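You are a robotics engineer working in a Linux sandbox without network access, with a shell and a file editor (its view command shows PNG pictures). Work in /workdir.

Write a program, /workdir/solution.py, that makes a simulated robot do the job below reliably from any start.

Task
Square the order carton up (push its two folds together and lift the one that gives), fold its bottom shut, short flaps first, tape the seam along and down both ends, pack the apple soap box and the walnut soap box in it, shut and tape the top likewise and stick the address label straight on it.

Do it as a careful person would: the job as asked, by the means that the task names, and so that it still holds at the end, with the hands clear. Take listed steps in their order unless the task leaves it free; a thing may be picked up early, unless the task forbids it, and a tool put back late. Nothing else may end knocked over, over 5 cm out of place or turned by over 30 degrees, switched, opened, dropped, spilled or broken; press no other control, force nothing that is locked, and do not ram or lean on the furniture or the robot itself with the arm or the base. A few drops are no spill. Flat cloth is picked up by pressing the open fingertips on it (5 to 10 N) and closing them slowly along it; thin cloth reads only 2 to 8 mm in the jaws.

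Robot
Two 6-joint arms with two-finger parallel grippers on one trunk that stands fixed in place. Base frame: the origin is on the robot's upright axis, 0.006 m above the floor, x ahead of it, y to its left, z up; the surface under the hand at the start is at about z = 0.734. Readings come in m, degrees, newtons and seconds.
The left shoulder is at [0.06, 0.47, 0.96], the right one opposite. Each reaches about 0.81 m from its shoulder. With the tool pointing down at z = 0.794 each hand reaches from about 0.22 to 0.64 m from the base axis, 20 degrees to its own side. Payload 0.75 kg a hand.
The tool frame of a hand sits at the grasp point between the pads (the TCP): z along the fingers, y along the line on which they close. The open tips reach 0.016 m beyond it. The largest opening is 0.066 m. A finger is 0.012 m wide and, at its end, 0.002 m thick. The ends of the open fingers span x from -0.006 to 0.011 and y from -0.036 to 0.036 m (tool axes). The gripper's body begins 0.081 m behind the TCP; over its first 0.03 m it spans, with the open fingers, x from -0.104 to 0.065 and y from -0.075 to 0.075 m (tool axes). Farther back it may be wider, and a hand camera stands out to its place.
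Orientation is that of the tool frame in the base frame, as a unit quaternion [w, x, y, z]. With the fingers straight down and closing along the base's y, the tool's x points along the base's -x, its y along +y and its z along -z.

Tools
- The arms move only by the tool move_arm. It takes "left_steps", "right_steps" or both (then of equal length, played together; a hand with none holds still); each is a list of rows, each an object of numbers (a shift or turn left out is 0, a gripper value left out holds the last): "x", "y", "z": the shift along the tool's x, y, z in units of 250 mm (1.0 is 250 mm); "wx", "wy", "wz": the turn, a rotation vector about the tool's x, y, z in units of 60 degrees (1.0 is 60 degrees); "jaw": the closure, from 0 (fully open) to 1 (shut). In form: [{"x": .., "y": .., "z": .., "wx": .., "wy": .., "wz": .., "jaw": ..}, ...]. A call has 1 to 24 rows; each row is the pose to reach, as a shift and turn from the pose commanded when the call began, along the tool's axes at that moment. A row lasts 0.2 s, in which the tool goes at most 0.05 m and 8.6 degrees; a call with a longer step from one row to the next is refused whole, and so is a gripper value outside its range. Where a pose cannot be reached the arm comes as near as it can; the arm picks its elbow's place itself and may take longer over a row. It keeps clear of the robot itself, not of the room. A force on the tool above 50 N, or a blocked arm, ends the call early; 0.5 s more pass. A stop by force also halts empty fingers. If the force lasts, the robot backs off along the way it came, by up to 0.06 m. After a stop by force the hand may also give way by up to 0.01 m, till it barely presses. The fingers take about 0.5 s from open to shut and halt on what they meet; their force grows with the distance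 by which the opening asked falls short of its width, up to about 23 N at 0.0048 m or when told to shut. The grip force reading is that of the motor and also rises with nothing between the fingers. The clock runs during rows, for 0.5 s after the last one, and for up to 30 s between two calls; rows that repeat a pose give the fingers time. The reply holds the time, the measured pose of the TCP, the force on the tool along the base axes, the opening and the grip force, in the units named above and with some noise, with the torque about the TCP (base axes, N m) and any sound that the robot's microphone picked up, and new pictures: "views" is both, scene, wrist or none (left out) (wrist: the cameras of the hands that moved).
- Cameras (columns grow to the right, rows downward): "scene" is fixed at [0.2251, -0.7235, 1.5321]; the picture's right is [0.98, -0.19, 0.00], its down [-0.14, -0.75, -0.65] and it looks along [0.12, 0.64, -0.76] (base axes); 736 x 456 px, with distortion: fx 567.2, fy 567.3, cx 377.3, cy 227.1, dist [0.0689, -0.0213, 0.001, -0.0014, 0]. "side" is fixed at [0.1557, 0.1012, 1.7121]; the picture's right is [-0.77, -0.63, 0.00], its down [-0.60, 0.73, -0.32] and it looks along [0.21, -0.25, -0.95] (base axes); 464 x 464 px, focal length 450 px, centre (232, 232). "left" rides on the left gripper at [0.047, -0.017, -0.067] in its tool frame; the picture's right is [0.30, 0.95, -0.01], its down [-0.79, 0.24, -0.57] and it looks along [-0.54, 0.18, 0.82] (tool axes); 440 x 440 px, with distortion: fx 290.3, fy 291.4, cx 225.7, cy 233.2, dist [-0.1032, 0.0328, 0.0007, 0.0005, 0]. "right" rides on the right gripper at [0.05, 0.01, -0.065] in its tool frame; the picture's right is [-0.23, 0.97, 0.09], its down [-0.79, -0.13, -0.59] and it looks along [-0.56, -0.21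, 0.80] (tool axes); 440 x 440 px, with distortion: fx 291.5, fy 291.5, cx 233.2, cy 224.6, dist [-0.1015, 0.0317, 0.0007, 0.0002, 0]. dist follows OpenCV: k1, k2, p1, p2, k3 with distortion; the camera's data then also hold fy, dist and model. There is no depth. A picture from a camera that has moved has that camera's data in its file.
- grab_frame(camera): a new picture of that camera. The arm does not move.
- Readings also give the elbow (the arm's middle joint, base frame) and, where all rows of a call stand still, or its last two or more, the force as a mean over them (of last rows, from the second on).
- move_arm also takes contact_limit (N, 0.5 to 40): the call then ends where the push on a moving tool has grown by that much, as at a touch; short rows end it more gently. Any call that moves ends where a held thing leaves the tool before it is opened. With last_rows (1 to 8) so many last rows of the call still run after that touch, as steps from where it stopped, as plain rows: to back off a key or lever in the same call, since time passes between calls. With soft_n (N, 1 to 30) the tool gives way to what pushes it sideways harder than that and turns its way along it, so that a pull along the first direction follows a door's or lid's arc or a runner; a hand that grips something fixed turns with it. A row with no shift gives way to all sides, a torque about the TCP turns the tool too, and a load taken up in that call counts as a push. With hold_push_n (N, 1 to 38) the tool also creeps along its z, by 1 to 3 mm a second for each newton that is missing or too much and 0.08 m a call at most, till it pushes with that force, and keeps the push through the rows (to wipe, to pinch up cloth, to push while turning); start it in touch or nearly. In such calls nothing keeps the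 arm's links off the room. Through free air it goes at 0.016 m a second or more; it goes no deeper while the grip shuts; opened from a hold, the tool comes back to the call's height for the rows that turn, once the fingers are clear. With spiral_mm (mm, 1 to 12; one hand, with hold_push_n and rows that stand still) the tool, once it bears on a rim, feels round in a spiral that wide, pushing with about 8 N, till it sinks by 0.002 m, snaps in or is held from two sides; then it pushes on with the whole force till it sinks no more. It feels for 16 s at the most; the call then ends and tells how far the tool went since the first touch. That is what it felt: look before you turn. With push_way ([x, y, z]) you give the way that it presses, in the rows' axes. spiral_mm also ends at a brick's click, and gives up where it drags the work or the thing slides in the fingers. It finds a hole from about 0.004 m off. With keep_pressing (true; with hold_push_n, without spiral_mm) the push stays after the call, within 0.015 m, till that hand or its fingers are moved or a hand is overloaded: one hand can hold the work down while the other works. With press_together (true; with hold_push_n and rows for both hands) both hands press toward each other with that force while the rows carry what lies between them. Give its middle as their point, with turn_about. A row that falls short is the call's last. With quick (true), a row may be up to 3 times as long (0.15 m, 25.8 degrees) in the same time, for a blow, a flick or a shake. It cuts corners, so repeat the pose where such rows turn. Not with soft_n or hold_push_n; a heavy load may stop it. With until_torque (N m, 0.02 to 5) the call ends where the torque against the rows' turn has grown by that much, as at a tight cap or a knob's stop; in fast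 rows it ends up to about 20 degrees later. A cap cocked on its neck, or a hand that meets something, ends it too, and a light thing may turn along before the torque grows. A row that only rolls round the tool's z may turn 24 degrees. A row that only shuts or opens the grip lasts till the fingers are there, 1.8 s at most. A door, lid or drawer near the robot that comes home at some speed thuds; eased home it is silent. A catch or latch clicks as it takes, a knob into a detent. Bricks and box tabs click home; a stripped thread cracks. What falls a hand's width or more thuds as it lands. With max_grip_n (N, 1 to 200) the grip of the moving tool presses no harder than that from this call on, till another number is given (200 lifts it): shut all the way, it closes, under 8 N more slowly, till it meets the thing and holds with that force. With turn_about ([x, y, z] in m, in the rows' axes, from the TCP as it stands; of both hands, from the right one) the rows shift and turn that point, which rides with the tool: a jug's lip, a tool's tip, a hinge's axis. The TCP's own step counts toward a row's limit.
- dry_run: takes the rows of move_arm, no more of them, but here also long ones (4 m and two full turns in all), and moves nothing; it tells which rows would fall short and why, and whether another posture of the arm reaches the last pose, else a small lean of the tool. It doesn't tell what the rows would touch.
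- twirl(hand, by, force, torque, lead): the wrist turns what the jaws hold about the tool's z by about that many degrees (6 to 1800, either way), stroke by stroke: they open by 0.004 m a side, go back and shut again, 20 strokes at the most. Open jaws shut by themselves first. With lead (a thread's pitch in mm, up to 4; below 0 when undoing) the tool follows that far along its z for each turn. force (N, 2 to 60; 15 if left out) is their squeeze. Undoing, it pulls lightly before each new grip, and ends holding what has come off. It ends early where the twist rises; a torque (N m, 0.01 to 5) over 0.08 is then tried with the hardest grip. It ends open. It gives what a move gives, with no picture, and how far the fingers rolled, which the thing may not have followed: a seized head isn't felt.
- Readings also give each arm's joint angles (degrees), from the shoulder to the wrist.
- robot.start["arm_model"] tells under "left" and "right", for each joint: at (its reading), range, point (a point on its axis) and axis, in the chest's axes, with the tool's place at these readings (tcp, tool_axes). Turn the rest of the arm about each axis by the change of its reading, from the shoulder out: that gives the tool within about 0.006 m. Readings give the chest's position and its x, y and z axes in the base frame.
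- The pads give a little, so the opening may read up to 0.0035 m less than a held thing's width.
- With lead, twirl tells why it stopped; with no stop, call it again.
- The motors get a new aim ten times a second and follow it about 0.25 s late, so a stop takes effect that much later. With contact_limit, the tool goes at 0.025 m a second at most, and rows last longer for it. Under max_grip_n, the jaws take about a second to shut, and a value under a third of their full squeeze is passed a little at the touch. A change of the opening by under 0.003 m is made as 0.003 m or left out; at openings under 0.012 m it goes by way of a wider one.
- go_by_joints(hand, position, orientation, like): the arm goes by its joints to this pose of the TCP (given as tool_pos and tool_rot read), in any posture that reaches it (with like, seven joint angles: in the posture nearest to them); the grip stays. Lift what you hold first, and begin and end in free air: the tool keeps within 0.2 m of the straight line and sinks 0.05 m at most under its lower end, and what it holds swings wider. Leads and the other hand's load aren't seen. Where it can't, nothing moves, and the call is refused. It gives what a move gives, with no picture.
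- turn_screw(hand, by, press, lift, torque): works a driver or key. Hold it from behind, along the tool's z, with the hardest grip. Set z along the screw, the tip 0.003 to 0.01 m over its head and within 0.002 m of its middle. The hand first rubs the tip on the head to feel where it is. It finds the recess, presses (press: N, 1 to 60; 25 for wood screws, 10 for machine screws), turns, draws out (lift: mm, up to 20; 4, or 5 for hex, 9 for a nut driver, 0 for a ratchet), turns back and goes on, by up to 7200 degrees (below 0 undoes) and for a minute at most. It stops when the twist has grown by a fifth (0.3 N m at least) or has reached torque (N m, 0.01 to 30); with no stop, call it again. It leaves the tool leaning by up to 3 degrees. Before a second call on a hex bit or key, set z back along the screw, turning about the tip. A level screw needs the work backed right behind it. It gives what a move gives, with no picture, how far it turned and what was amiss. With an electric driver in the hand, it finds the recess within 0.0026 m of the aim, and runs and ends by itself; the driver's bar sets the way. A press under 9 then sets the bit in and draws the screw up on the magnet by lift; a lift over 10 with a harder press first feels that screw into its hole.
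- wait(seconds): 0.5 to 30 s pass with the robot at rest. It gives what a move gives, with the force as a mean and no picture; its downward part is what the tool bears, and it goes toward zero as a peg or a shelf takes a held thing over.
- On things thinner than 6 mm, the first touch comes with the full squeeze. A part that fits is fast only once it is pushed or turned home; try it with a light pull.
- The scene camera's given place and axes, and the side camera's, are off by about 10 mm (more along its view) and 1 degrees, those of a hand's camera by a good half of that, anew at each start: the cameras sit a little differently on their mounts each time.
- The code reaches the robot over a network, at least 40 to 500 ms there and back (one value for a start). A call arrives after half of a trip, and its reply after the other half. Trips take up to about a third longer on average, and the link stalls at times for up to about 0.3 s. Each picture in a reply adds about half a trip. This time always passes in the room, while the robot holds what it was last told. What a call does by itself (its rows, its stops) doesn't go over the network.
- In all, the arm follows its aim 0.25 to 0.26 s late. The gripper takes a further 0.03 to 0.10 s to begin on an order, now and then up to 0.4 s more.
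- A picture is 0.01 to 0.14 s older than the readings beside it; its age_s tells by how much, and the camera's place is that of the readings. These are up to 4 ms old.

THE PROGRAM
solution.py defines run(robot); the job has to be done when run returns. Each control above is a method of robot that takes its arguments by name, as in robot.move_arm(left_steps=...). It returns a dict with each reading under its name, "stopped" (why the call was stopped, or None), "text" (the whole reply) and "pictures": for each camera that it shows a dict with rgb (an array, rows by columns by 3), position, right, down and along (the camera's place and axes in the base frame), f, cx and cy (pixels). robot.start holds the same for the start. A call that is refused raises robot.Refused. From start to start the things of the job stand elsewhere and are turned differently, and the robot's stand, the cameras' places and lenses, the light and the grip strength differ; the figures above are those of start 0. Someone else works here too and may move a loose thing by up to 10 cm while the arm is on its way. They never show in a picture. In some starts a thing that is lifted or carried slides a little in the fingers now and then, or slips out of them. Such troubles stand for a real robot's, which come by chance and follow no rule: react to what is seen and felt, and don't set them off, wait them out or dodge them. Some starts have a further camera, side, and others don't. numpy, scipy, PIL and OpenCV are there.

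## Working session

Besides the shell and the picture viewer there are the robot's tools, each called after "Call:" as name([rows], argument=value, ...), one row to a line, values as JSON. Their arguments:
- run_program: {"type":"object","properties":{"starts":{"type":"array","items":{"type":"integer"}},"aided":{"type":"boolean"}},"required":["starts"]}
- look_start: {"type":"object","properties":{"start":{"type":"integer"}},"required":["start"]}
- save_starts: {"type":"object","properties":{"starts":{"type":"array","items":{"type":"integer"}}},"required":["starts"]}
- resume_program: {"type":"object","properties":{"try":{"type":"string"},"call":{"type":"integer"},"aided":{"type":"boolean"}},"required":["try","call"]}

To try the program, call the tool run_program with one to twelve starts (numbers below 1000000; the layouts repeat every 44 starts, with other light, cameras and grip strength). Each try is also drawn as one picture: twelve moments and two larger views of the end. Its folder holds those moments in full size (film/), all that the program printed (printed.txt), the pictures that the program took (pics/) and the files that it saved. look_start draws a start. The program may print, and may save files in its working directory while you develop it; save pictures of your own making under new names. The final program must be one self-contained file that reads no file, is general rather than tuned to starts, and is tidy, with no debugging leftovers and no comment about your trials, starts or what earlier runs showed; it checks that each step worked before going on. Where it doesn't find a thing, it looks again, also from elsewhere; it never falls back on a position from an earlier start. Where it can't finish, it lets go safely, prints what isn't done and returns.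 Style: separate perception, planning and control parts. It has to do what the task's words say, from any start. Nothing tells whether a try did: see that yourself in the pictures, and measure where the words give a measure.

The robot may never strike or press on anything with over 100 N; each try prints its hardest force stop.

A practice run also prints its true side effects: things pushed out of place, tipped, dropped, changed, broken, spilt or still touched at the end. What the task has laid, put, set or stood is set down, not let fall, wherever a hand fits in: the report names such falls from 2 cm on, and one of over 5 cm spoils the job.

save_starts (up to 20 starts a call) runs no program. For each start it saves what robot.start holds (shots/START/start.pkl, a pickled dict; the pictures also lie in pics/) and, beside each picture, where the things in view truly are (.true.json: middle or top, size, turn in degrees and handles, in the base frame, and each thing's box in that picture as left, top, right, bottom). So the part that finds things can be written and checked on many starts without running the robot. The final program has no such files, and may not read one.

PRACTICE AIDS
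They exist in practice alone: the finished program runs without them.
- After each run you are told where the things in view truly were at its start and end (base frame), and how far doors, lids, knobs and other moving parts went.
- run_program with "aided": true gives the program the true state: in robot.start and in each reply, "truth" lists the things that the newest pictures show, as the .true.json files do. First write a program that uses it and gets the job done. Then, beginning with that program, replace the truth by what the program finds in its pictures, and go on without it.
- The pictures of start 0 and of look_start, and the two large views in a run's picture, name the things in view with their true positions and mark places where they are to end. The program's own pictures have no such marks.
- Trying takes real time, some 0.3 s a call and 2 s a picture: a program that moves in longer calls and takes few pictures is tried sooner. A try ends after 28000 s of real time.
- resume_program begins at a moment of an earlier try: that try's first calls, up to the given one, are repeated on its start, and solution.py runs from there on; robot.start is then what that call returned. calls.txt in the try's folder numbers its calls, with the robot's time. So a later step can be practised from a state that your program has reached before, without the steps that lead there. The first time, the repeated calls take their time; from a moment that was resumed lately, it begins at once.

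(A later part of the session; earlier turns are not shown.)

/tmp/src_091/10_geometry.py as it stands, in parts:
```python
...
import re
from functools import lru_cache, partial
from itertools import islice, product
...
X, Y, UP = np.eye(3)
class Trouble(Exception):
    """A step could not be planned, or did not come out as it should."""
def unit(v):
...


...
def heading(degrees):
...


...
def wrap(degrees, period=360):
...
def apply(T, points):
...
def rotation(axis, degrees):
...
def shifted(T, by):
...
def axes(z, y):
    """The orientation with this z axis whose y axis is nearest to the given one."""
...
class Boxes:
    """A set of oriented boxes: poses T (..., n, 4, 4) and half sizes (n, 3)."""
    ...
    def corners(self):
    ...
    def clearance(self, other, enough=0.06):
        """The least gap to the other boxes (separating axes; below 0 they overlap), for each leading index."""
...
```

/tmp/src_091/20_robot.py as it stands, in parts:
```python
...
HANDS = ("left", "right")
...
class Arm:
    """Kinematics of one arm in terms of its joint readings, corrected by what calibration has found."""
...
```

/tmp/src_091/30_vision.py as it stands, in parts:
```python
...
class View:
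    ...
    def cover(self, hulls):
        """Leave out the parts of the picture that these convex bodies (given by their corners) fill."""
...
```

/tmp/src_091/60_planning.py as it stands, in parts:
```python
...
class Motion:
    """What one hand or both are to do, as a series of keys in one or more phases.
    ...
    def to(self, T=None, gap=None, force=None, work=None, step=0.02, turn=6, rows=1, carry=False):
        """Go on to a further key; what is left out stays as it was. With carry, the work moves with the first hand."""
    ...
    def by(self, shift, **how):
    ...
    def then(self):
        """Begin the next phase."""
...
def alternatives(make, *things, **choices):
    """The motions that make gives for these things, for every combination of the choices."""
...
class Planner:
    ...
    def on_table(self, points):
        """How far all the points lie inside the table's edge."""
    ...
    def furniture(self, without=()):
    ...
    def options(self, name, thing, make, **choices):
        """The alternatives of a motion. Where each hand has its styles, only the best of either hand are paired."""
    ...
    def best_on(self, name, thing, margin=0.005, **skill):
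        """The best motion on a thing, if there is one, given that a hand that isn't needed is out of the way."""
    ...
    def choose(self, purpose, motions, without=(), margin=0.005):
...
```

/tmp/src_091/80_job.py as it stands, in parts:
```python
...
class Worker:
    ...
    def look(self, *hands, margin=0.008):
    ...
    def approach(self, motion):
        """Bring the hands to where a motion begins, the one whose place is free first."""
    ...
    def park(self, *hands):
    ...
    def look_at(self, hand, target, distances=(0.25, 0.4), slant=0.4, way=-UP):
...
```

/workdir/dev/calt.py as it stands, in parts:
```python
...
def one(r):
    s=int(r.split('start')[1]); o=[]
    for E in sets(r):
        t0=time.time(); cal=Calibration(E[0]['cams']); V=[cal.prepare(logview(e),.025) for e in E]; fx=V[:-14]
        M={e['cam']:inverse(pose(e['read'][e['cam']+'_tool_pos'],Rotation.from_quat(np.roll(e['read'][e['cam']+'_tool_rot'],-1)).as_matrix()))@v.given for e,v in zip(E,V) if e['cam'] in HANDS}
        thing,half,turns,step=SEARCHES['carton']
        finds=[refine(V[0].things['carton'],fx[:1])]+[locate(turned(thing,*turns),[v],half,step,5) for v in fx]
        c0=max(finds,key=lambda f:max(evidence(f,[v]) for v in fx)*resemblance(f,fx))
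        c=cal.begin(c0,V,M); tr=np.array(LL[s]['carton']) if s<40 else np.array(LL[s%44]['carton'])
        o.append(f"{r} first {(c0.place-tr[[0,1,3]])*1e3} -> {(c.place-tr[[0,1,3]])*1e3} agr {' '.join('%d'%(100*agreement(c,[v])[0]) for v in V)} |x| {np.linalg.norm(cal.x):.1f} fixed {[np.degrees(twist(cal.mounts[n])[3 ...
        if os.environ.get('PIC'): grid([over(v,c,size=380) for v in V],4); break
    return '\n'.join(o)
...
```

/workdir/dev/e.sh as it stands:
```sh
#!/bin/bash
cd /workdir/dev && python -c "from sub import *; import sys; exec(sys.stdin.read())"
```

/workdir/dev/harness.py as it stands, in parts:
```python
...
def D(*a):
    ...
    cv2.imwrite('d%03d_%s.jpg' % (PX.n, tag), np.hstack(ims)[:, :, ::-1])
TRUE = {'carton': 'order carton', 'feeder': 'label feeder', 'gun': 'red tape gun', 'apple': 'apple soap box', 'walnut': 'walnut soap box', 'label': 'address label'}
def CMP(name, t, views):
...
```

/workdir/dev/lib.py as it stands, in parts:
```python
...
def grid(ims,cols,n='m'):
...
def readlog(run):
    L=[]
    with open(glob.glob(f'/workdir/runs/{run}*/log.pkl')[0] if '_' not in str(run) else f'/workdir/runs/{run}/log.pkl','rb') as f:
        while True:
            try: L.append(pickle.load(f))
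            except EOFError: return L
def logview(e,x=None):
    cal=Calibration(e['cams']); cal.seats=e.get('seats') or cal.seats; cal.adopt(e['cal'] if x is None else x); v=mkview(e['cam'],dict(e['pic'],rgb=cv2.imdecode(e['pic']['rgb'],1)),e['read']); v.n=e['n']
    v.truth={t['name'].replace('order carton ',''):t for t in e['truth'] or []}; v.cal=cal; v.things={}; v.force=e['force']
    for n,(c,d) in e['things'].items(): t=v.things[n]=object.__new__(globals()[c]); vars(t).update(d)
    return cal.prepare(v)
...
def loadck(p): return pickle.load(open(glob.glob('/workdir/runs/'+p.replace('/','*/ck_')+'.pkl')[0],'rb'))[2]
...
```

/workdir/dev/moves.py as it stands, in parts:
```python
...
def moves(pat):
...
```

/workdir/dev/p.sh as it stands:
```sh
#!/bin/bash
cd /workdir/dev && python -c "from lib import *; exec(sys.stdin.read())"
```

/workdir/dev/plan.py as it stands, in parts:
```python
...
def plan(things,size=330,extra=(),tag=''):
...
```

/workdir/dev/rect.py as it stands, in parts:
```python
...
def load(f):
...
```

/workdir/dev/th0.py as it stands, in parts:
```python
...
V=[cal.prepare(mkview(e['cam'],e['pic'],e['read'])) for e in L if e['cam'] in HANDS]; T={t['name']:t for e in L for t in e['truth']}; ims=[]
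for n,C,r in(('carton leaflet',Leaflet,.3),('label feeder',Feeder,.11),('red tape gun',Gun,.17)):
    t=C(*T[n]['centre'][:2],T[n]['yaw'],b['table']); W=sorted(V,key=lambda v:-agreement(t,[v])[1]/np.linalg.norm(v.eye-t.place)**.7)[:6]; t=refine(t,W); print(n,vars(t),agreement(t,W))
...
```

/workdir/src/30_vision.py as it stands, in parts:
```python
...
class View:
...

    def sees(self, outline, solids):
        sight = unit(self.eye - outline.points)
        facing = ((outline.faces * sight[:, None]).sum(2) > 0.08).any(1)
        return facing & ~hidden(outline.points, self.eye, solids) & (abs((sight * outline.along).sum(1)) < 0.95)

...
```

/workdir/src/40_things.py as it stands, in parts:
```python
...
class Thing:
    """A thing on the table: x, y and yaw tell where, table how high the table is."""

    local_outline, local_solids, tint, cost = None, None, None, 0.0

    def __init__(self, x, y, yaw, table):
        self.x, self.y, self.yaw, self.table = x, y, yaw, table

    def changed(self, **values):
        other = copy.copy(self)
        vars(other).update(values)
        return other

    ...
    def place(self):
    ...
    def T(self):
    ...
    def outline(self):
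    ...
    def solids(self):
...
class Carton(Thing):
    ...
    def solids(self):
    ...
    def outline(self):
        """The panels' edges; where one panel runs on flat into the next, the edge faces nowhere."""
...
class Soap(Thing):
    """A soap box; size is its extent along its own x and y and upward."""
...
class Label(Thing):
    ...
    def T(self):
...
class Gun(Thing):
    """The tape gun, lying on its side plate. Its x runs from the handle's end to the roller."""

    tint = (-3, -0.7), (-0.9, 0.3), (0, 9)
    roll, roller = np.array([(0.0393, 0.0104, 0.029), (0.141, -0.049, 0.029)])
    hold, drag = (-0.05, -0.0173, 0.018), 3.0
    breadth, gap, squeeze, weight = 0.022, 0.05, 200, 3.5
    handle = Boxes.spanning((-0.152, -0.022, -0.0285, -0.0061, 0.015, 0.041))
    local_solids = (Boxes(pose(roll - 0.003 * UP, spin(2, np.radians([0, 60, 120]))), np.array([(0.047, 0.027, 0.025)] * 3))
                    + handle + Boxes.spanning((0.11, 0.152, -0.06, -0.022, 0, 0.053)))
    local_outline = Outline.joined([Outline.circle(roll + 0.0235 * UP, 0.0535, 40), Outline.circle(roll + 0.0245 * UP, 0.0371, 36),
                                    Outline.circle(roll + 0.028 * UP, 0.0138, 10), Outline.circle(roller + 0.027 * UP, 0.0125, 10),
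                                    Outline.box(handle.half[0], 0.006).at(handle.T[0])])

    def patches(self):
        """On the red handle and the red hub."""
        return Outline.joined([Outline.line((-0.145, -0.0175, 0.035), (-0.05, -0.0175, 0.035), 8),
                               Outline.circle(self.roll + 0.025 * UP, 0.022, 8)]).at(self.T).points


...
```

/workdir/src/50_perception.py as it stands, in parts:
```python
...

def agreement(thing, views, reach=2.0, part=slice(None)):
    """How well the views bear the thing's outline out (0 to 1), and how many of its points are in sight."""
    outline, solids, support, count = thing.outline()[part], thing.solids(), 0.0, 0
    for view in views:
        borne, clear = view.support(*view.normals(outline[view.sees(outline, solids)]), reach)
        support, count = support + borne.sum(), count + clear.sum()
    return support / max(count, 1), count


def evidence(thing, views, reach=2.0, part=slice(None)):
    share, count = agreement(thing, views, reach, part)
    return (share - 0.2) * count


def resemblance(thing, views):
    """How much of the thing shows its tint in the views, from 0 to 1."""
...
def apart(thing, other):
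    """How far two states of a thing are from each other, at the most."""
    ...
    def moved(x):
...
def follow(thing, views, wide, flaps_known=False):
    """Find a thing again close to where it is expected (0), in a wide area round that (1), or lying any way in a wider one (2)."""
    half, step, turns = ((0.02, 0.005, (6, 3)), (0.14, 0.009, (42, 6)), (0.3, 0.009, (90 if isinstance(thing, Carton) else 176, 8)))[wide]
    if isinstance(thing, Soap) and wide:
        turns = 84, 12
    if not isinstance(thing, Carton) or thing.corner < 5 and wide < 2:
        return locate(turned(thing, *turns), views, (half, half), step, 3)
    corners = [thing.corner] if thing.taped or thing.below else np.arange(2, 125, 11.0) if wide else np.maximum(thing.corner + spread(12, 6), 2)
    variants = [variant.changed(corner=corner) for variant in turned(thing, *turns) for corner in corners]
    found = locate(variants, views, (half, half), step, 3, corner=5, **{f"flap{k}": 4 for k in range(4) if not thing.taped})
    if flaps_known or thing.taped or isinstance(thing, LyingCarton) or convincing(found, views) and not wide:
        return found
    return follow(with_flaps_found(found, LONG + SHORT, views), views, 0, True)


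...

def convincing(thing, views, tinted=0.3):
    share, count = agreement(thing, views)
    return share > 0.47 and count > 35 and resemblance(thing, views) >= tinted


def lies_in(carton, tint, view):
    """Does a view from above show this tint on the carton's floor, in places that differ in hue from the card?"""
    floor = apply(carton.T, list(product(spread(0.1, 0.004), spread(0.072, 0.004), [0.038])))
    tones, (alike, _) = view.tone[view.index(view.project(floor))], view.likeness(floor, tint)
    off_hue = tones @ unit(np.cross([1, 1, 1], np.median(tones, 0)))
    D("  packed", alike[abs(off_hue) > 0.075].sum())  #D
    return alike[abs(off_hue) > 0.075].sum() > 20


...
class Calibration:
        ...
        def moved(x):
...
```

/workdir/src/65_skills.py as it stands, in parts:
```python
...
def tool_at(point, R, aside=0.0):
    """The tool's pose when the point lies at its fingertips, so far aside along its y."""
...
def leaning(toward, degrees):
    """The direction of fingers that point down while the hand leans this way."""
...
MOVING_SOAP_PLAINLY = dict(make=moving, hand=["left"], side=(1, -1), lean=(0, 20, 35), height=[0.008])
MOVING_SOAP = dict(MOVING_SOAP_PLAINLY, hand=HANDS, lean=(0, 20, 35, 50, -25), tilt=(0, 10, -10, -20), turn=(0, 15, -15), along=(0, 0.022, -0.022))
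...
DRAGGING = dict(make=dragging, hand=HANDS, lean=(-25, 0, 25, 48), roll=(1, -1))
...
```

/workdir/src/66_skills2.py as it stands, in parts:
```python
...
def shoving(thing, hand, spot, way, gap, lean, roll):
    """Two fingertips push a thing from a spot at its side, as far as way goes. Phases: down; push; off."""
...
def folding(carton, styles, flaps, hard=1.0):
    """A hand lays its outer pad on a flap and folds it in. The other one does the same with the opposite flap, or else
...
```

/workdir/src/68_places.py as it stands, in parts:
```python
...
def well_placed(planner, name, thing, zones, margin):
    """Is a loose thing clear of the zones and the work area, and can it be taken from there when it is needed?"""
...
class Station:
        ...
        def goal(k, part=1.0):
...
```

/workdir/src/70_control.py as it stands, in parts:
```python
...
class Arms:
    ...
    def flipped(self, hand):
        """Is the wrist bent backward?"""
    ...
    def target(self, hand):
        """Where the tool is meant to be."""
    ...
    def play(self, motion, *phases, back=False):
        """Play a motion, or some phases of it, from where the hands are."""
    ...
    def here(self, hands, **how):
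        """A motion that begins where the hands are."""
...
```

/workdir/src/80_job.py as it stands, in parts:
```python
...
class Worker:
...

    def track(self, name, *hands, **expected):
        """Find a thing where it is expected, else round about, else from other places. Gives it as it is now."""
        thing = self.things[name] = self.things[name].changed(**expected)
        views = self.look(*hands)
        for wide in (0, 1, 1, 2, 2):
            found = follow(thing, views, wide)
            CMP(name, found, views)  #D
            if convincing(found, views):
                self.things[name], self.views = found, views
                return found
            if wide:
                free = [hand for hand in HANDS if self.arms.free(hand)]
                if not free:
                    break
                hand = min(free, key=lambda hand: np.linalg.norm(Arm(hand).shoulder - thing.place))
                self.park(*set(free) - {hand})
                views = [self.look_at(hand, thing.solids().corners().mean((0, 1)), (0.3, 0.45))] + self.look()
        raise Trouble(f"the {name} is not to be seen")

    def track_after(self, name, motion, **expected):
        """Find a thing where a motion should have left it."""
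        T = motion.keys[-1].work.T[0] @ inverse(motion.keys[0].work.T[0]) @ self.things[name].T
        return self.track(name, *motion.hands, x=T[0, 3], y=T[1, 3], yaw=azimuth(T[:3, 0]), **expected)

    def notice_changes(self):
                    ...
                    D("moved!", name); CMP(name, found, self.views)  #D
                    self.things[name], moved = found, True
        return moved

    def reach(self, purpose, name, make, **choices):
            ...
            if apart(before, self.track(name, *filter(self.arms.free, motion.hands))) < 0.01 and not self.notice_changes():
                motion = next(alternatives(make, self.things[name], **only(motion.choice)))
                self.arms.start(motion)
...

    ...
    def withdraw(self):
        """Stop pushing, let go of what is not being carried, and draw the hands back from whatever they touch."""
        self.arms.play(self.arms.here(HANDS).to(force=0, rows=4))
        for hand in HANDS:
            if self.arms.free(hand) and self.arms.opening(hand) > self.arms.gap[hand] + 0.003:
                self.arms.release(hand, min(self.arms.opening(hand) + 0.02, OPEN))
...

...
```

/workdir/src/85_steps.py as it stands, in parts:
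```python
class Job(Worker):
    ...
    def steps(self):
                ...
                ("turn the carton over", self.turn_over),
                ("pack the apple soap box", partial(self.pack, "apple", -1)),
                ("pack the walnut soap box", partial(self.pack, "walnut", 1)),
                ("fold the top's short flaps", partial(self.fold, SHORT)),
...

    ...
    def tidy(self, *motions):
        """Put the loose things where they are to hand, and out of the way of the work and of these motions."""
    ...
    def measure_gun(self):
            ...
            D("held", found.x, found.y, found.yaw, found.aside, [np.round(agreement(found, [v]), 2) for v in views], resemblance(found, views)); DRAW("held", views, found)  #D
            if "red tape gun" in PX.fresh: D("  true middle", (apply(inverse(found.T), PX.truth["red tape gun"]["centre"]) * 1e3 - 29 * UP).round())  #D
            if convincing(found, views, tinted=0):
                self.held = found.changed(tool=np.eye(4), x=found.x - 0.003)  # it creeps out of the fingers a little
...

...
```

```bash
cd /workdir && grep -m1 "see carton" runs/086_start73/dbg.txt | sed 's/agr.*res//' ; head -22 src/10_geometry.py; dev/e.sh <<'EOF'
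sub(30,'''    def sees(self, outline, solids):''','''    def past(self, solids, target):
        """This view, less the parts that those of the boxes fill which are nearer than the target."""
        other = copy.copy(self)
        other.inside, other.distances = self.clear, self.distances
        other.cover(solids.corners()[np.linalg.norm(solids.T[:, :3, 3] - self.eye, axis=1) < np.linalg.norm(target - self.eye)])
        return other

    def sees(self, outline, solids):''')
sub(50,'''def agreement(thing, views, reach=2.0, part=slice(None)):''','''def agreement(thing, views):''')
sub(50,'''thing.outline()[part], thing.solids(), 0.0, 0
    for view in views:
''','''thing.outline(), thing.solids(), 0.0, 0
    for view in views:
        reach = max(2.0, 0.0016 * view.focal[0] / np.linalg.norm(outline.points.mean(0) - view.eye))
''')
sub(50,'''def evidence(thing, views, reach=2.0, part=slice(None)):
    share, count = agreement(thing, views, reach, part)''','''def evidence(thing, views):
    share, count = agreement(thing, views)''')
cut(50,'def convincing(','def lies_in(','''def convincing(thing, views):
    """Do the views together bear the thing out well enough, or does one of them do so beyond doubt?"""
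    def shown(views, least):
        share, count = agreement(thing, views)
        return share > least and count > 35 and resemblance(thing, views) >= thing.tinted

    return shown(views, 0.47) or any(shown([view], 0.75) for view in views)


''')
sub(40,'''    local_outline, local_solids, tint, cost = None, None, None, 0.0
''','''    local_outline, local_solids, cost = None, None, 0.0
    tint, tinted = None, 0.3  # its colour, and how much of it shows that at the least
''')
sub(40,'''    tint = (-3, -0.7), (-0.9, 0.3), (0, 9)
''','''    tint, tinted = ((-3, -0.7), (-0.9, 0.3), (0, 9)), 0  # it is glossy, and known by its shape
''')
sub(85,'convincing(found, views, tinted=0)','convincing(found, views)')
cut(80,'    def track(self','    def track_after','''    def showing(self, name, views):
        """The views, less the parts in which other things stand in front of this one."""
        others = sum((thing.solids() for other, thing in self.things.items() if other != name), Boxes())
        return [view.past(others, self.things[name].solids().corners().mean((0, 1))) for view in views]

    def track(self, name, *hands, **expected):
        """Find a thing where it is expected, else round about, else from other places. Gives it as it is now."""
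        thing = self.things[name] = self.things[name].changed(**expected)
        self.views = self.look(*hands)
        for wide in (0, 1, 1, 2, 2):
            views = self.showing(name, self.views)
            found = follow(thing, views, wide)
            CMP(name, found, views)  #D
            if convincing(found, views):
                self.things[name] = found
                return found
            if wide:
                free = [hand for hand in HANDS if self.arms.free(hand)]
                if not free:
                    break
                hand = min(free, key=lambda hand: np.linalg.norm(Arm(hand).shoulder - thing.place) - 0.2 * (hand in hands))
                self.park(*set(free) - {hand})
                close = self.look_at(hand, thing.solids().corners().mean((0, 1)), (0.3, 0.45))
                self.park(hand)
                self.views = [close] + self.look()
        raise Trouble(f"the {name} is not to be seen")

''')
cut(80,'''            thing = self.things[name]
            if not convincing(thing, self.views):''','''                    self.things[name], moved''','''            thing, views = self.things[name], self.showing(name, self.views)
            if not convincing(thing, views):
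                found = follow(thing, views, 1)
                if convincing(found, views) and apart(found, thing) > 0.012 and agreement(found, views)[0] > 0.6:
                    D("moved!", name); CMP(name, found, views)  #D
''')
sub(80,'''                motion = next(alternatives(make, self.things[name]''','''                self.approach(motion)  # a hand may have gone to look
                motion = next(alternatives(make, self.things[name]''')
sub(80,'''        self.arms.play(self.arms.here(HANDS).to(force=0, rows=4))
        for hand in HANDS:
''','''        with suppress(Trouble):  # a stop ends the push as well
            self.arms.play(self.arms.here(HANDS).to(force=0, rows=4))
        for hand in HANDS:
''')
sub(10,'from functools','from contextlib import suppress\nfrom functools')
EOF
grep -n "agreement(\|evidence(" src/*.py | grep -v "#D" | grep -E "views, [0-9r]|part" ; dev/p.sh <<'EOF'
j=loadck('099_start99/2'); P=j.planner; s=j.things['walnut']
print(P.on_table(s.place),{n:(t.place,t.yaw) for n,t in j.things.items()})
def op(soap): return P.on_table(soap.place) > 0.05 and P.best_on('walnut', soap, 0.012, goal=[soap], **MOVING_SOAP_PLAINLY)
for far in (.03,.06,.1):
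    G=[(w,s.moved(far*heading(w))) for w in range(0,360,20)]; G=[g for g in G if op(g[1])]; print(far,[g[0] for g in G])
    try: P.choose('drag',P.options('walnut',s,goal=[g[1] for g in G],**DRAGGING),('walnut',*HANDS))
    except Trouble: pass
EOF
```

```text
48 116s   see carton {'x': 0.497, 'y': -0.18, 'yaw': -120.3, 'table': 0.741}  0.99 err [-5. -4. -3.] -0.3
import copy
import re
from functools import lru_cache, partial
from itertools import islice, product
from types import SimpleNamespace

import cv2
import numpy as np
from scipy import ndimage
from scipy.optimize import least_squares
from scipy.sparse.csgraph import shortest_path
from scipy.spatial.transform import Rotation

# ======================================================================================
# Geometry
# ======================================================================================

X, Y, UP = np.eye(3)


class Trouble(Exception):
    """A step could not be planned, or did not come out as it should."""
src/80_job.py:105:                if convincing(found, views) and apart(found, thing) > 0.012 and agreement(found, views)[0] > 0.6:
0.23330067804794052 {'carton': (array([ 0.367 , -0.0019,  0.7375]), np.float64(-84.244365092607)), 'leaflet': (array([ 0.7335, -0.0926,  0.7375]), np.float64(-85.60802582203425)), 'feeder': (array([0.4872, 0.2449, 0.7375]), np.float64(-85.50354397287343)), 'apple': (array([0.3028, 0.3049, 0.7375]), np.float64(30.72665128551774)), 'walnut': (array([0.3921, 0.1951, 0.7375]), np.float64(-86.3151284329223)), 'gun': (array([ 0.4431, -0.4864,  0.7375]), np.float64(-27.825235241556875))}
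0.03 []
WHY drag []
0.06 [240, 280]
WHY drag [('l finger-feeder p1', 12), ('r reach p0', 12), ('r j1 p1', 4), ('work-carton p1', 3), ('l cam-feeder p1', 1)]
0.1 [160, 180, 200, 220]
WHY drag [('r reach p0', 24), ('l finger-feeder p1', 21), ('l rail-stand p2', 7), ('r j1 p1', 7), ('jump', 2)]
```

```bash
cd /workdir && cat dev/moves.py | head -30; cd dev; python moves.py 2>&1 | tail -40 | cut -c1-200; sed -n '/^def finger_wedges/,/^class Arm/p' ../src/20_robot.py; sed -n '/def boxes/,/^$/p' ../src/20_robot.py; grep -n "HAND_BOXES =" -A6 ../src/20_robot.py
```

```text
import re,sys
def moves(pat):
  for r in sorted(glob.glob('/workdir/runs/'+pat)):
    L=open(r+'/dbg.txt').read().split('\n'); run=r.split('/')[-1]; log=[e for e in readlog(run) if 'cam' in e]; out=[]; step=0; last=None; sp=0
    for l in L:
        m=re.search(r'===== (\d+)',l)
        if m: step=m.group(1)
        if 'move the carton' in l: sp=0
        if '  spread' in l: sp+=1; n0=int(l.split()[0])
        m=re.search(r"see carton \{'x': ([-\d.]+), 'y': ([-\d.]+), 'yaw': ([-\d.]+)",l)
        if m:
            now=np.array(m.groups(),float)
            if sp>=4:
                g=next(e for e in log if e['n']>n0)['things']['carton'][1]; g=np.array([g['x'],g['y'],g['yaw']]); a=heading(g[2])[:2]; b=heading(g[2]-90)[:2]; mid=heading((g[2]+last[2])/2)[:2]
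                if step!='3': out.append('s%s go(%d %d %d°) err(%d %d %d°)'%(step,1e3*(g-last)[:2]@mid,1e3*np.cross([*(g-last)[:2],0],[*mid,0])[2],g[2]-last[2],1e3*(now-g)[:2]@a,1e3*(now-g)[:2]@b,now[2]-g[2]))
            last=now; sp=0
    print(run,*out,sep=' | ')
def finger_wedges(gap):
    """The corners of a snug hull round each finger, in the tool's frame."""
    return np.array([[(x * wide + 0.0015, s * (gap / 2 + y), z) for wide, ys, z in
                      ((0.0055, (-0.002, 0.005), TIP + 0.003), (0.036, (0.005, 0.04), -0.055)) for x in (-1, 1) for y in ys]
                     for s in (-1, 1)])


class Arm:
    def boxes(self, q, gap, tips=True, load=Boxes()):
        """The arm as boxes; load is what it carries, in the tool's frame."""
        F = self.links(q)
        boxes = (HAND_BOXES + finger_boxes(gap, tips) + load).at(F[..., 4, :, :])
        for i, link in enumerate(LINK_BOXES):
            boxes = boxes + link.at(F[..., i, :, :])
        return boxes
20:HAND_BOXES = Boxes.spanning((-0.037, 0.017, -0.018, 0.018, -0.145, -0.1),  # motor
21-                            (-0.017, 0.024, -0.075, 0.075, -0.107, -0.081),  # rail
22-                            (-0.114, -0.062, -0.022, 0.022, -0.145, -0.1),  # block on the back
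23-                            (-0.07, -0.03, -0.015, 0.015, -0.143, -0.12),  # its bracket
24-                            (0.024, 0.065, -0.028, 0.028, -0.09, -0.055))  # camera
25-FINGER_BOXES = Boxes.spanning((-0.03, 0.03, 0.01, 0.036, -0.081, -0.04), (-0.023, 0.023, 0.006, 0.025, -0.04, -0.022),
26-                              (-0.016, 0.016, 0.003, 0.016, -0.022, -0.004), (-0.009, 0.009, 0, 0.006, -0.004, TIP))
```

```bash
cd /workdir && cat > dev/jumps.py <<'EOF'
# things that jumped while no hand was near
from lib import *
for r in sorted(sum((glob.glob('/workdir/runs/'+p) for p in sys.argv[1:]),[])):
    if not os.path.exists(r+'/log.pkl'): continue
    last={}; near={}; o=[]
    for e in readlog(r.split('/')[-1]):
        if 'call' in e:
            for n,t in last.items(): near[n]=min(near.get(n,9),*(np.linalg.norm(np.subtract(e['read'][h+'_tool_pos'],t['handles'][0] if t.get('handles') else t['centre'])) for h in HANDS))
        for t in e.get('truth') or []:
            n=t['name']
            if n in ('apple soap box','walnut soap box','red tape gun','label feeder','order carton','carton leaflet'):
                if n in last:
                    d=np.subtract(t['centre'],last[n]['centre'])
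                    if np.linalg.norm(d)>.015 and near.get(n,9)>(.045 if 'soap' in n else .07 if 'gun' in n else .1 if 'feed' in n else .2): o.append('%d %s %s %d near%.2f'%(e['n'],n,(d*1e3).round(),t['yaw']-last[n]['yaw'],near.get(n,9)))
                last[n]=t; near[n]=9
    if last: print(r.split('/')[-1],' | '.join(o))
EOF
cd dev; python jumps.py '06[9]*' '07*' '08*' '09*' | awk 'NF>1{print} NF==1{n++} END{print n, "without"}' | cut -c1-250
```

```text
069_start24 131 order carton [ -8. -13.   0.] 1 near0.24
069_start27 65 red tape gun [ 28. -55.   0.] 1 near0.15
070_start21 170 order carton [-11. -14.   0.] 0 near0.24 | 396 apple soap box [-124. -314.  166.] -282 near0.37 | 429 walnut soap box [  53. -294.  159.] 60 near0.35 | 486 apple soap box [ 63. -47.   0.] 27 near0.10 | 486 walnut soap box [ 35. -65.  
070_start27 73 apple soap box [ 6. 57.  0.] -3 near0.07 | 75 apple soap box [ 2. 23.  0.] -1 near9.00
071_start12 189 order carton [ -9.  -4. -19.] -5 near0.20
071_start24 88 apple soap box [99.  4.  0.] 0 near0.07
071_start27 165 order carton [-10. -39.  -5.] 4 near0.23 | 533 apple soap box [ -79. -354.  159.] -330 near0.39 | 560 walnut soap box [  18. -292.  161.] -16 near0.33 | 629 apple soap box [ 32. -31.   0.] 28 near0.12 | 629 walnut soap box [  7. -46. 
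080_start19 145 order carton [ -5. -26.   0.] 1 near0.25
080_start6 153 order carton [ -8. -13.   0.] 0 near0.25
080_start9 159 order carton [  1. -29.   0.] 1 near0.25
082_start1 56 walnut soap box [-17. -57.   0.] 3 near0.07
082_start10 429 apple soap box [  49. -354.  163.] -213 near0.39 | 458 walnut soap box [ -84. -297.  161.] -19 near0.35 | 513 apple soap box [ 60. -51.   0.] 27 near0.11 | 513 walnut soap box [ 36. -65.   0.] 27 near0.09
082_start11 119 order carton [ -4. -15.   0.] 1 near0.25 | 488 apple soap box [  93. -348.  163.] 171 near0.40 | 515 walnut soap box [ -23. -379.  159.] -77 near0.40 | 571 apple soap box [ 31. -30.   0.] 30 near0.10 | 571 walnut soap box [  1. -50.  
082_start2 392 apple soap box [  76. -357.  166.] 13 near0.41 | 419 walnut soap box [-104. -336.  156.] -337 near0.39 | 473 apple soap box [ 39. -30.   0.] 28 near0.12 | 473 walnut soap box [ 11. -46.   0.] 28 near0.10
082_start4 458 apple soap box [  32. -356.  162.] 113 near0.37 | 485 walnut soap box [-106. -289.  160.] -54 near0.36 | 541 apple soap box [ 31. -35.   0.] 28 near0.12 | 541 walnut soap box [  7. -51.   0.] 28 near0.12
082_start7 522 apple soap box [-101. -395.  167.] -296 near0.40 | 554 walnut soap box [  42. -294.  158.] -86 near0.33 | 611 apple soap box [ 60. -82.   0.] 22 near0.09 | 611 walnut soap box [ 40. -94.   0.] 21 near0.07
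083_start1 342 red tape gun [  0.  -1. -19.] -22 near0.07 | 348 red tape gun [ -1.  -1. -19.] -8 near0.07 | 354 red tape gun [  0.   0. -20.] -6 near0.07
086_start1 399 apple soap box [  29. -356.  167.] -271 near0.40 | 429 walnut soap box [-184. -212.  157.] -15 near0.32 | 484 apple soap box [ 30. -60.   0.] 29 near0.11 | 484 walnut soap box [  4. -76.   0.] 29 near0.10
086_start62 523 apple soap box [  21. -400.  164.] 82 near0.43 | 552 walnut soap box [-190. -291.  158.] -99 near0.38 | 605 apple soap box [ 64. -80.   0.] 28 near0.10 | 605 walnut soap box [ 38. -91.   0.] 27 near0.09
086_start73 77 walnut soap box [-68. -73.   0.] 1 near0.06 | 423 apple soap box [  32. -353.  164.] -5 near0.40 | 454 walnut soap box [-110. -382.  157.] -76 near0.43 | 508 apple soap box [ 49. -67.  -1.] 29 near0.11 | 508 walnut soap box [ 22. -85. 
086_start74 508 apple soap box [ 43. -37. -51.] 1 near0.13 | 552 walnut soap box [  42. -290.  159.] -245 near0.32 | 608 walnut soap box [  9. -48.  -1.] 26 near0.10
086_start80 373 apple soap box [  32. -358.  171.] 77 near0.39 | 404 walnut soap box [-101. -298.  160.] -80 near0.35 | 466 apple soap box [ 55. -59.  -2.] 28 near0.10 | 466 walnut soap box [ 27. -73.  -1.] 29 near0.08
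089_start48 145 order carton [ -4. -21.   0.] 2 near0.25 | 465 apple soap box [  36. -349.  168.] 111 near0.38 | 492 walnut soap box [ -99. -291.  162.] -54 near0.36 | 550 apple soap box [ 34. -26.   0.] 28 near0.12 | 550 walnut soap box [  8. -41.  
089_start63 431 apple soap box [  14. -359.  167.] 110 near0.35 | 463 walnut soap box [-123. -290.  159.] -85 near0.36 | 520 apple soap box [ 58. -55.   0.] 26 near0.10 | 520 walnut soap box [ 33. -68.   0.] 26 near0.09
089_start80 388 apple soap box [  30. -351.  169.] 78 near0.38 | 420 walnut soap box [-106. -294.  162.] -78 near0.34 | 489 apple soap box [ 62. -56.   0.] 28 near0.10 | 489 walnut soap box [ 37. -72.   0.] 28 near0.07
090_start49 180 order carton [ -2. -17.   0.] 0 near0.25 | 450 apple soap box [ -27. -455.  163.] -73 near0.47 | 519 walnut soap box [  36. -319.  160.] -3 near0.36 | 573 apple soap box [ 60. -18.   0.] 29 near0.13 | 573 walnut soap box [ 34. -35.   
090_start53 57 apple soap box [45. 86.  0.] -1 near0.07 | 145 order carton [ -2. -22.   0.] 0 near0.25 | 399 apple soap box [  47. -355.  168.] -155 near0.39 | 430 walnut soap box [ -87. -291.  162.] 31 near0.35 | 488 apple soap box [ 35. -26.  -1.] 
090_start54 60 apple soap box [-51. -29.   0.] -1 near0.07 | 490 apple soap box [  51. -354.  166.] -211 near0.39 | 523 walnut soap box [ -85. -290.  159.] 27 near0.34 | 579 apple soap box [ 54. -61.   0.] 25 near0.10 | 579 walnut soap box [ 32. -74.
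090_start56 488 apple soap box [  -8. -352.  165.] -248 near0.29 | 514 walnut soap box [-185. -258.  159.] -21 near0.35 | 570 apple soap box [ 34. -31.   0.] 27 near0.12 | 570 walnut soap box [ 11. -46.   0.] 27 near0.09 | 589 apple soap box [ 24. -2
090_start62 396 apple soap box [  27. -398.  163.] 84 near0.44 | 424 walnut soap box [-190. -289.  156.] -98 near0.37 | 481 apple soap box [ 65. -77.   0.] 28 near0.10 | 481 walnut soap box [ 39. -91.   0.] 28 near0.09 | 500 apple soap box [19.  0.  
090_start74 60 apple soap box [19. 66.  0.] 0 near0.07 | 194 order carton [ -7. -15.   0.] 0 near0.25 | 441 apple soap box [ -99. -317.  166.] 60 near0.36 | 469 walnut soap box [  38. -288.  161.] -67 near0.33 | 527 apple soap box [ 11. -19.   0.] 29
094_start44 527 apple soap box [-133. -358.  167.] -169 near0.41 | 562 walnut soap box [  11. -296.  158.] 108 near0.34 | 628 apple soap box [ 79. -72.  -1.] 45 near0.10 | 628 walnut soap box [ 32. -96.   0.] 45 near0.11
094_start46 449 apple soap box [  78. -356.  165.] 13 near0.41 | 484 walnut soap box [-108. -298.  160.] -66 near0.36 | 551 apple soap box [ 57. -58.   0.] 33 near0.11 | 551 walnut soap box [ 30. -77.   0.] 33 near0.11
094_start50 431 apple soap box [ -72. -357.  165.] 156 near0.39 | 460 walnut soap box [  30. -292.  160.] -54 near0.34 | 520 apple soap box [ 82. -56.  -1.] 33 near0.11 | 520 walnut soap box [ 50. -74.  -1.] 34 near0.11
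094_start51 82 apple soap box [ 51. -30.   0.] 0 near0.07 | 468 apple soap box [-147. -356.  164.] -296 near0.39 | 498 walnut soap box [  -8. -294.  162.] -84 near0.33 | 553 apple soap box [ 83. -59.   0.] 33 near0.10 | 553 walnut soap box [ 56. -81.
094_start53 208 order carton [ -3. -20.   0.] 1 near0.26 | 466 apple soap box [  51. -356.  164.] -155 near0.40 | 498 walnut soap box [ -87. -295.  160.] 29 near0.35 | 558 apple soap box [ 79. -64.  -1.] 34 near0.10 | 558 walnut soap box [ 51. -82.  
094_start76 139 order carton [ -2. -29.   0.] 1 near0.25 | 436 apple soap box [  49. -483.  171.] -171 near0.46 | 469 walnut soap box [-207. -385.  162.] 87 near0.47 | 530 apple soap box [ 78. -10.   0.] 32 near0.11 | 530 walnut soap box [ 52. -30.  
099_start101 73 apple soap box [61. -8.  0.] 5 near0.07 | 412 apple soap box [  71. -434.  165.] -53 near0.46 | 445 walnut soap box [ 23.  -7. -52.] -20 near0.13 | 484 walnut soap box [ -46. -287.  155.] -189 near0.34 | 556 apple soap box [ 55. -58. 
099_start102 421 apple soap box [ 60.  -9. -50.] -23 near0.15 | 421 walnut soap box [21.  6.  0.] -5 near0.18 | 472 apple soap box [  77. -353.  164.] -33 near0.41 | 504 walnut soap box [ -88. -298.  159.] 17 near0.36 | 563 apple soap box [ 32. -83. 
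099_start103 167 order carton [-10. -12.   0.] 1 near0.26 | 428 apple soap box [  85. -354.  164.] 197 near0.41 | 453 walnut soap box [-128. -331.  159.] 12 near0.38 | 504 apple soap box [ 76. -66.   0.] 32 near0.10 | 504 walnut soap box [ 47. -83.  
099_start92 430 apple soap box [  34. -354.  171.] 112 near0.39 | 460 walnut soap box [-145. -293.  162.] -9 near0.37 | 521 apple soap box [ 60. -59.   0.] 28 near0.12 | 521 walnut soap box [ 33. -74.   0.] 28 near0.11
099_start99 145 walnut soap box [23. 30.  0.] 0 near9.00 | 493 apple soap box [  91. -350.  163.] 172 near0.40
38 without
```

```bash
cd /workdir && cat > dev/mockmove.py <<'EOF'
# a soap displaced at random; can it be tidied?  mockmove.py STATE REPS [cases s.r]
from mock import *
def case(a):
    k,s,r=a; L=[]; lib.D=lambda *x:L.append(' '.join(map(str,x))); t0=time.time()
    j=pickle.load(open(f'/tmp/mock_{s}_{k}.pkl','rb')); R=np.random.default_rng(s*100+r); P=j.planner
    n=('apple','walnut')[r%2]
    for _ in range(999):
        t=j.things[n].moved(R.uniform(.05,.1)*heading(R.uniform(0,360)),R.normal(0,2))
        if t.solids().clearance(P.furniture([n]))>.004 and P.on_table(t.solids().corners())>0: break
    j.things[n]=t; pickle.dump(j,open(f'/tmp/mv_{k}_{s}_{r}.pkl','wb')); moves=[]; sh=j.shift
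    j.shift=lambda name,plan:(moves.append(plan.make.__name__[0]),sh(name,plan))
    try: j.tidy(); bad=L[-1] if L[-1]!='astray []' else ''
    except Trouble as e: bad=str(e)
    return s,r,''.join(moves),bad,time.time()-t0
if __name__=='__main__':
    k,reps=map(int,sys.argv[1:3]); C=[(k,*map(int,c.split('.'))) for c in sys.argv[3:]] or [(k,s,r) for s in range(40) for r in range(reps)]
    O=Pool(2).map(case,C,1); import collections
    print(collections.Counter(o[2] for o in O),'time',np.mean([o[4] for o in O]),max(o[4] for o in O))
    B=[o for o in O if o[3]]; print(len(B),'of',len(O),'bad:',' '.join('%d.%d'%o[:2] for o in B)); print(collections.Counter(o[3] for o in B))
EOF
cd dev; timeout 560 python mockmove.py 1 4
```

```text
Counter({'mm': 96, 'mmm': 43, 'm': 14, 'mdm': 3, 'mmdm': 2, 'mmmd': 1, 'mmmm': 1}) time 2.3533820882439613 7.258073806762695
3 of 160 bad: 0.0 0.2 30.3
Counter({"astray ['apple']": 2, "astray ['walnut']": 1})
```

```bash
cd /workdir/dev; timeout 575 python mockmove.py 1 0 $(for s in $(seq 0 39); do for r in $(seq 4 13); do echo $s.$r; done; done)
```

```text
Counter({'mm': 227, 'mmm': 102, 'm': 46, 'mdm': 13, 'mmdm': 5, 'mmmm': 2, 'mdmdm': 1, 'mdmddddd': 1, 'mmmd': 1, 'mddddmm': 1, 'mdmm': 1}) time 2.5206576490402224 18.57116460800171
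14 of 400 bad: 0.5 0.13 11.11 13.5 18.6 18.12 20.5 20.7 20.9 30.7 30.9 30.11 30.13 31.10
Counter({"astray ['walnut']": 10, "astray ['apple']": 4})
```

```bash
cd /workdir && dev/e.sh <<'EOF'
cut(66,'def shoving(','def folding(','''def shoving(thing, hand, spot, way, gap, lean, roll, swing=0, room=0.03):
    """Two fingertips push a thing from a spot at its side, as far as way goes. Phases: down; push; off."""
    out = -unit(way)
    touch = tool_at(apply(thing.T, spot), rotation(UP, swing) @ axes(leaning(out, lean), roll * np.cross(UP, out)))
    motion = Motion(hand, shifted(touch, 0.03 * UP + room * out), gap, thing.solids(), cost=0.005 * abs(swing)).by(-0.03 * UP).then()
    return motion.to(touch, step=0.008).by(way, step=0.008, carry=True).then().by(room * out, step=0.01).by(0.04 * UP)


def pushing(soap, goal, **how):
    """Shut fingertips shove a soap box along one of its own axes."""
    way = goal.place - soap.place
    return shoving(soap, spot=0.018 * UP - unit(way) @ soap.T[:3, :3] * (np.array(soap.size) / 2 + 0.006), way=way, gap=0, room=0.007, **how)


SHOVING = dict(make=shoving, lean=(35, 45, 55), roll=(1, -1))
PUSHING = dict(make=pushing, hand=HANDS, lean=(15, 35, 55), roll=(1, -1), swing=(0, 45, -45, 90, -90, 135, -135))


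''')
cut(68,'    for (name, soap), far in product(soaps.items()','def flipped(','''    for (skill, step), (name, soap), far in product(((PUSHING, 90), (DRAGGING, 20)), soaps.items(), (0.03, 0.06, 0.1, 0.15)):
        goals = list(filter(in_the_open, (soap.moved(far * heading(soap.yaw + way)) for way in range(0, 360, step))))
        yield name, planner.best_on(name, soap, goal=goals, **skill)


''')
EOF
cat dev/plan.py | head -30; cd dev; sed -i "s/^    return s,r,/    pickle.dump(dict(j.things),open(f'\/tmp\/mve_{k}_{s}_{r}.pkl','wb'))\n    return s,r,/" mockmove.py;  python mockmove.py 1 0 0.0 0.2 30.3 0.5 0.13 11.11 13.5 18.6 18.12 20.5 20.7 20.9 30.7 30.9 30.11 30.13 31.10
```

```text
from lib import *
def plan(things,size=330,extra=(),tag=''):
    im=np.full((size*2//3,size,3),255,np.uint8); sc=size/1.25
    px=lambda P:np.int32(np.c_[(.52-P[:,1])*sc,(.85-P[:,0])*sc]*8)
    cols=dict(carton=(220,170,110),apple=(0,180,0),walnut=(150,0,200),gun=(230,0,0),feeder=(90,90,90),leaflet=(190,190,190),stand=(200,220,255))
    for n,b in [('stand',STAND)]+[(n,t.solids()) for n,t in things.items()]:
        for c in b.corners().reshape(-1,8,3): h=cv2.convexHull(px(c)); cv2.fillConvexPoly(im,h,cols.get(n,(0,0,0)),cv2.LINE_AA,3)
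    for b in extra:
        for c in b.corners().reshape(-1,8,3): cv2.polylines(im,[cv2.convexHull(px(c))],True,(0,0,255),1,cv2.LINE_AA,3)
    for h in HANDS: cv2.circle(im,tuple(px(Arm(h).shoulder[None])[0]),int(.6*sc*8),(0,150,150),1,cv2.LINE_AA,3)
    cv2.rectangle(im,(0,0),(size-1,size*2//3-1),(0,0,0)); cv2.putText(im,str(tag),(3,15),0,.5,(0,0,0)); return im
if __name__=='__main__':
    LL=pickle.load(open('/workdir/dev/layouts.pkl','rb'))
    grid([plan({n:SEARCHES[n][0].changed(**dict(zip(('x','y','yaw','table'),LL[s][n]))) for n in SEARCHES},250,tag=s) for s in range(40)],7)
Counter({'m': 9, 'mm': 5, 'mdm': 2, 'mppppppp': 1}) time 7.270933852476232 18.18636918067932
17 of 17 bad: 0.0 0.2 30.3 0.5 0.13 11.11 13.5 18.6 18.12 20.5 20.7 20.9 30.7 30.9 30.11 30.13 31.10
Counter({"astray ['walnut']": 11, "astray ['apple']": 6})
```

```bash
cd /workdir && cat > /tmp/pv.py <<'EOF'
from plan import plan
import mock,__main__; __main__.MJob=mock.MJob
C=os.environ['C'].split()
grid([plan(pickle.load(open('/tmp/mve_%s_%s_%s.pkl'%(os.environ.get('K',1),*c.split('.')),'rb')),400,tag=c)[:,:290] for c in C],5)
for c in C[:int(os.environ.get('N',0))]:
    j=pickle.load(open('/tmp/mv_1_%s_%s.pkl'%tuple(c.split('.')),'rb')); j.things.update(pickle.load(open('/tmp/mve_1_%s_%s.pkl'%tuple(c.split('.')),'rb'))); P=j.planner
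    for n in Soap.tints:
        s=j.things[n]
        if well_placed(P,n,s,[],.01): continue
        print(c,n,s.place[:2],round(s.yaw),[(round(wrap(s.yaw+w)),''.join('.po#'[bool(P.best_on(n,s,goal=[g],**PUSHING))+2*bool(P.on_table(g.place)>.05 and P.best_on(n,g,.012,goal=[g],**MOVING_SOAP_PLAINLY))] for g in (s.moved(f*heading(s.yaw+w)) for f in (.03,.06,.1,.15)))) for w in (0,90,180,270)],[h[0] for h in HANDS if P.best_on(n,s,**dict(MOVING_SOAP,hand=[h],goal=[s]))])
EOF
C="0.0 0.2 30.3 0.5 0.13 11.11 13.5 18.6 18.12 20.5 20.7 30.7 30.9 30.11 31.10" N=15 dev/p.sh < /tmp/pv.py
```

```text
0.0 apple [0.2269 0.1222] -88 [(-88, 'pppp'), (2, '.ooo'), (92, 'pppp'), (-178, 'p...')] []
0.2 apple [0.2181 0.1012] -90 [(-90, 'pppp'), (0, '..o.'), (90, 'pppp'), (-180, 'p...')] []
30.3 walnut [0.6669 0.0045] 175 [(175, '....'), (-95, '....'), (-5, '....'), (85, '....')] []
0.5 walnut [0.3846 0.0534] -99 [(-99, '....'), (-9, '....'), (81, '..oo'), (171, '..o.')] []
0.13 walnut [0.3798 0.0614] -98 [(-98, 'p...'), (-8, '....'), (82, '..oo'), (172, '..o.')] []
11.11 walnut [0.3948 0.2157] -83 [(-83, 'p...'), (7, '....'), (97, 'pppo'), (-173, '..o.')] []
13.5 apple [0.4446 0.2107] -101 [(-101, '##o.'), (-11, 'pp..'), (79, 'pp..'), (169, '###p')] ['l']
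18.6 apple [0.194 0.209] -158 [(-158, 'p...'), (-68, '....'), (22, '....'), (112, '....')] []
18.12 apple [0.1817 0.2399] -155 [(-155, '....'), (-65, '....'), (25, '....'), (115, '....')] []
20.5 walnut [0.1786 0.1627] -77 [(-77, '....'), (13, '...o'), (103, '....'), (-167, '....')] []
20.7 walnut [0.1766 0.1638] -80 [(-80, '....'), (10, '...o'), (100, '....'), (-170, '....')] []
30.7 walnut [ 0.653  -0.0147] 172 [(172, '....'), (-98, '....'), (-8, '....'), (82, '....')] []
30.9 walnut [ 0.6851 -0.0053] 174 [(174, '....'), (-96, '....'), (-6, '....'), (84, '....')] []
30.11 walnut [ 0.6515 -0.0265] 173 [(173, '....'), (-97, '....'), (-7, '....'), (83, '....')] []
31.10 apple [0.5853 0.0353] -93 [(-93, '....'), (-3, '....'), (87, '....'), (177, '....')] []
```

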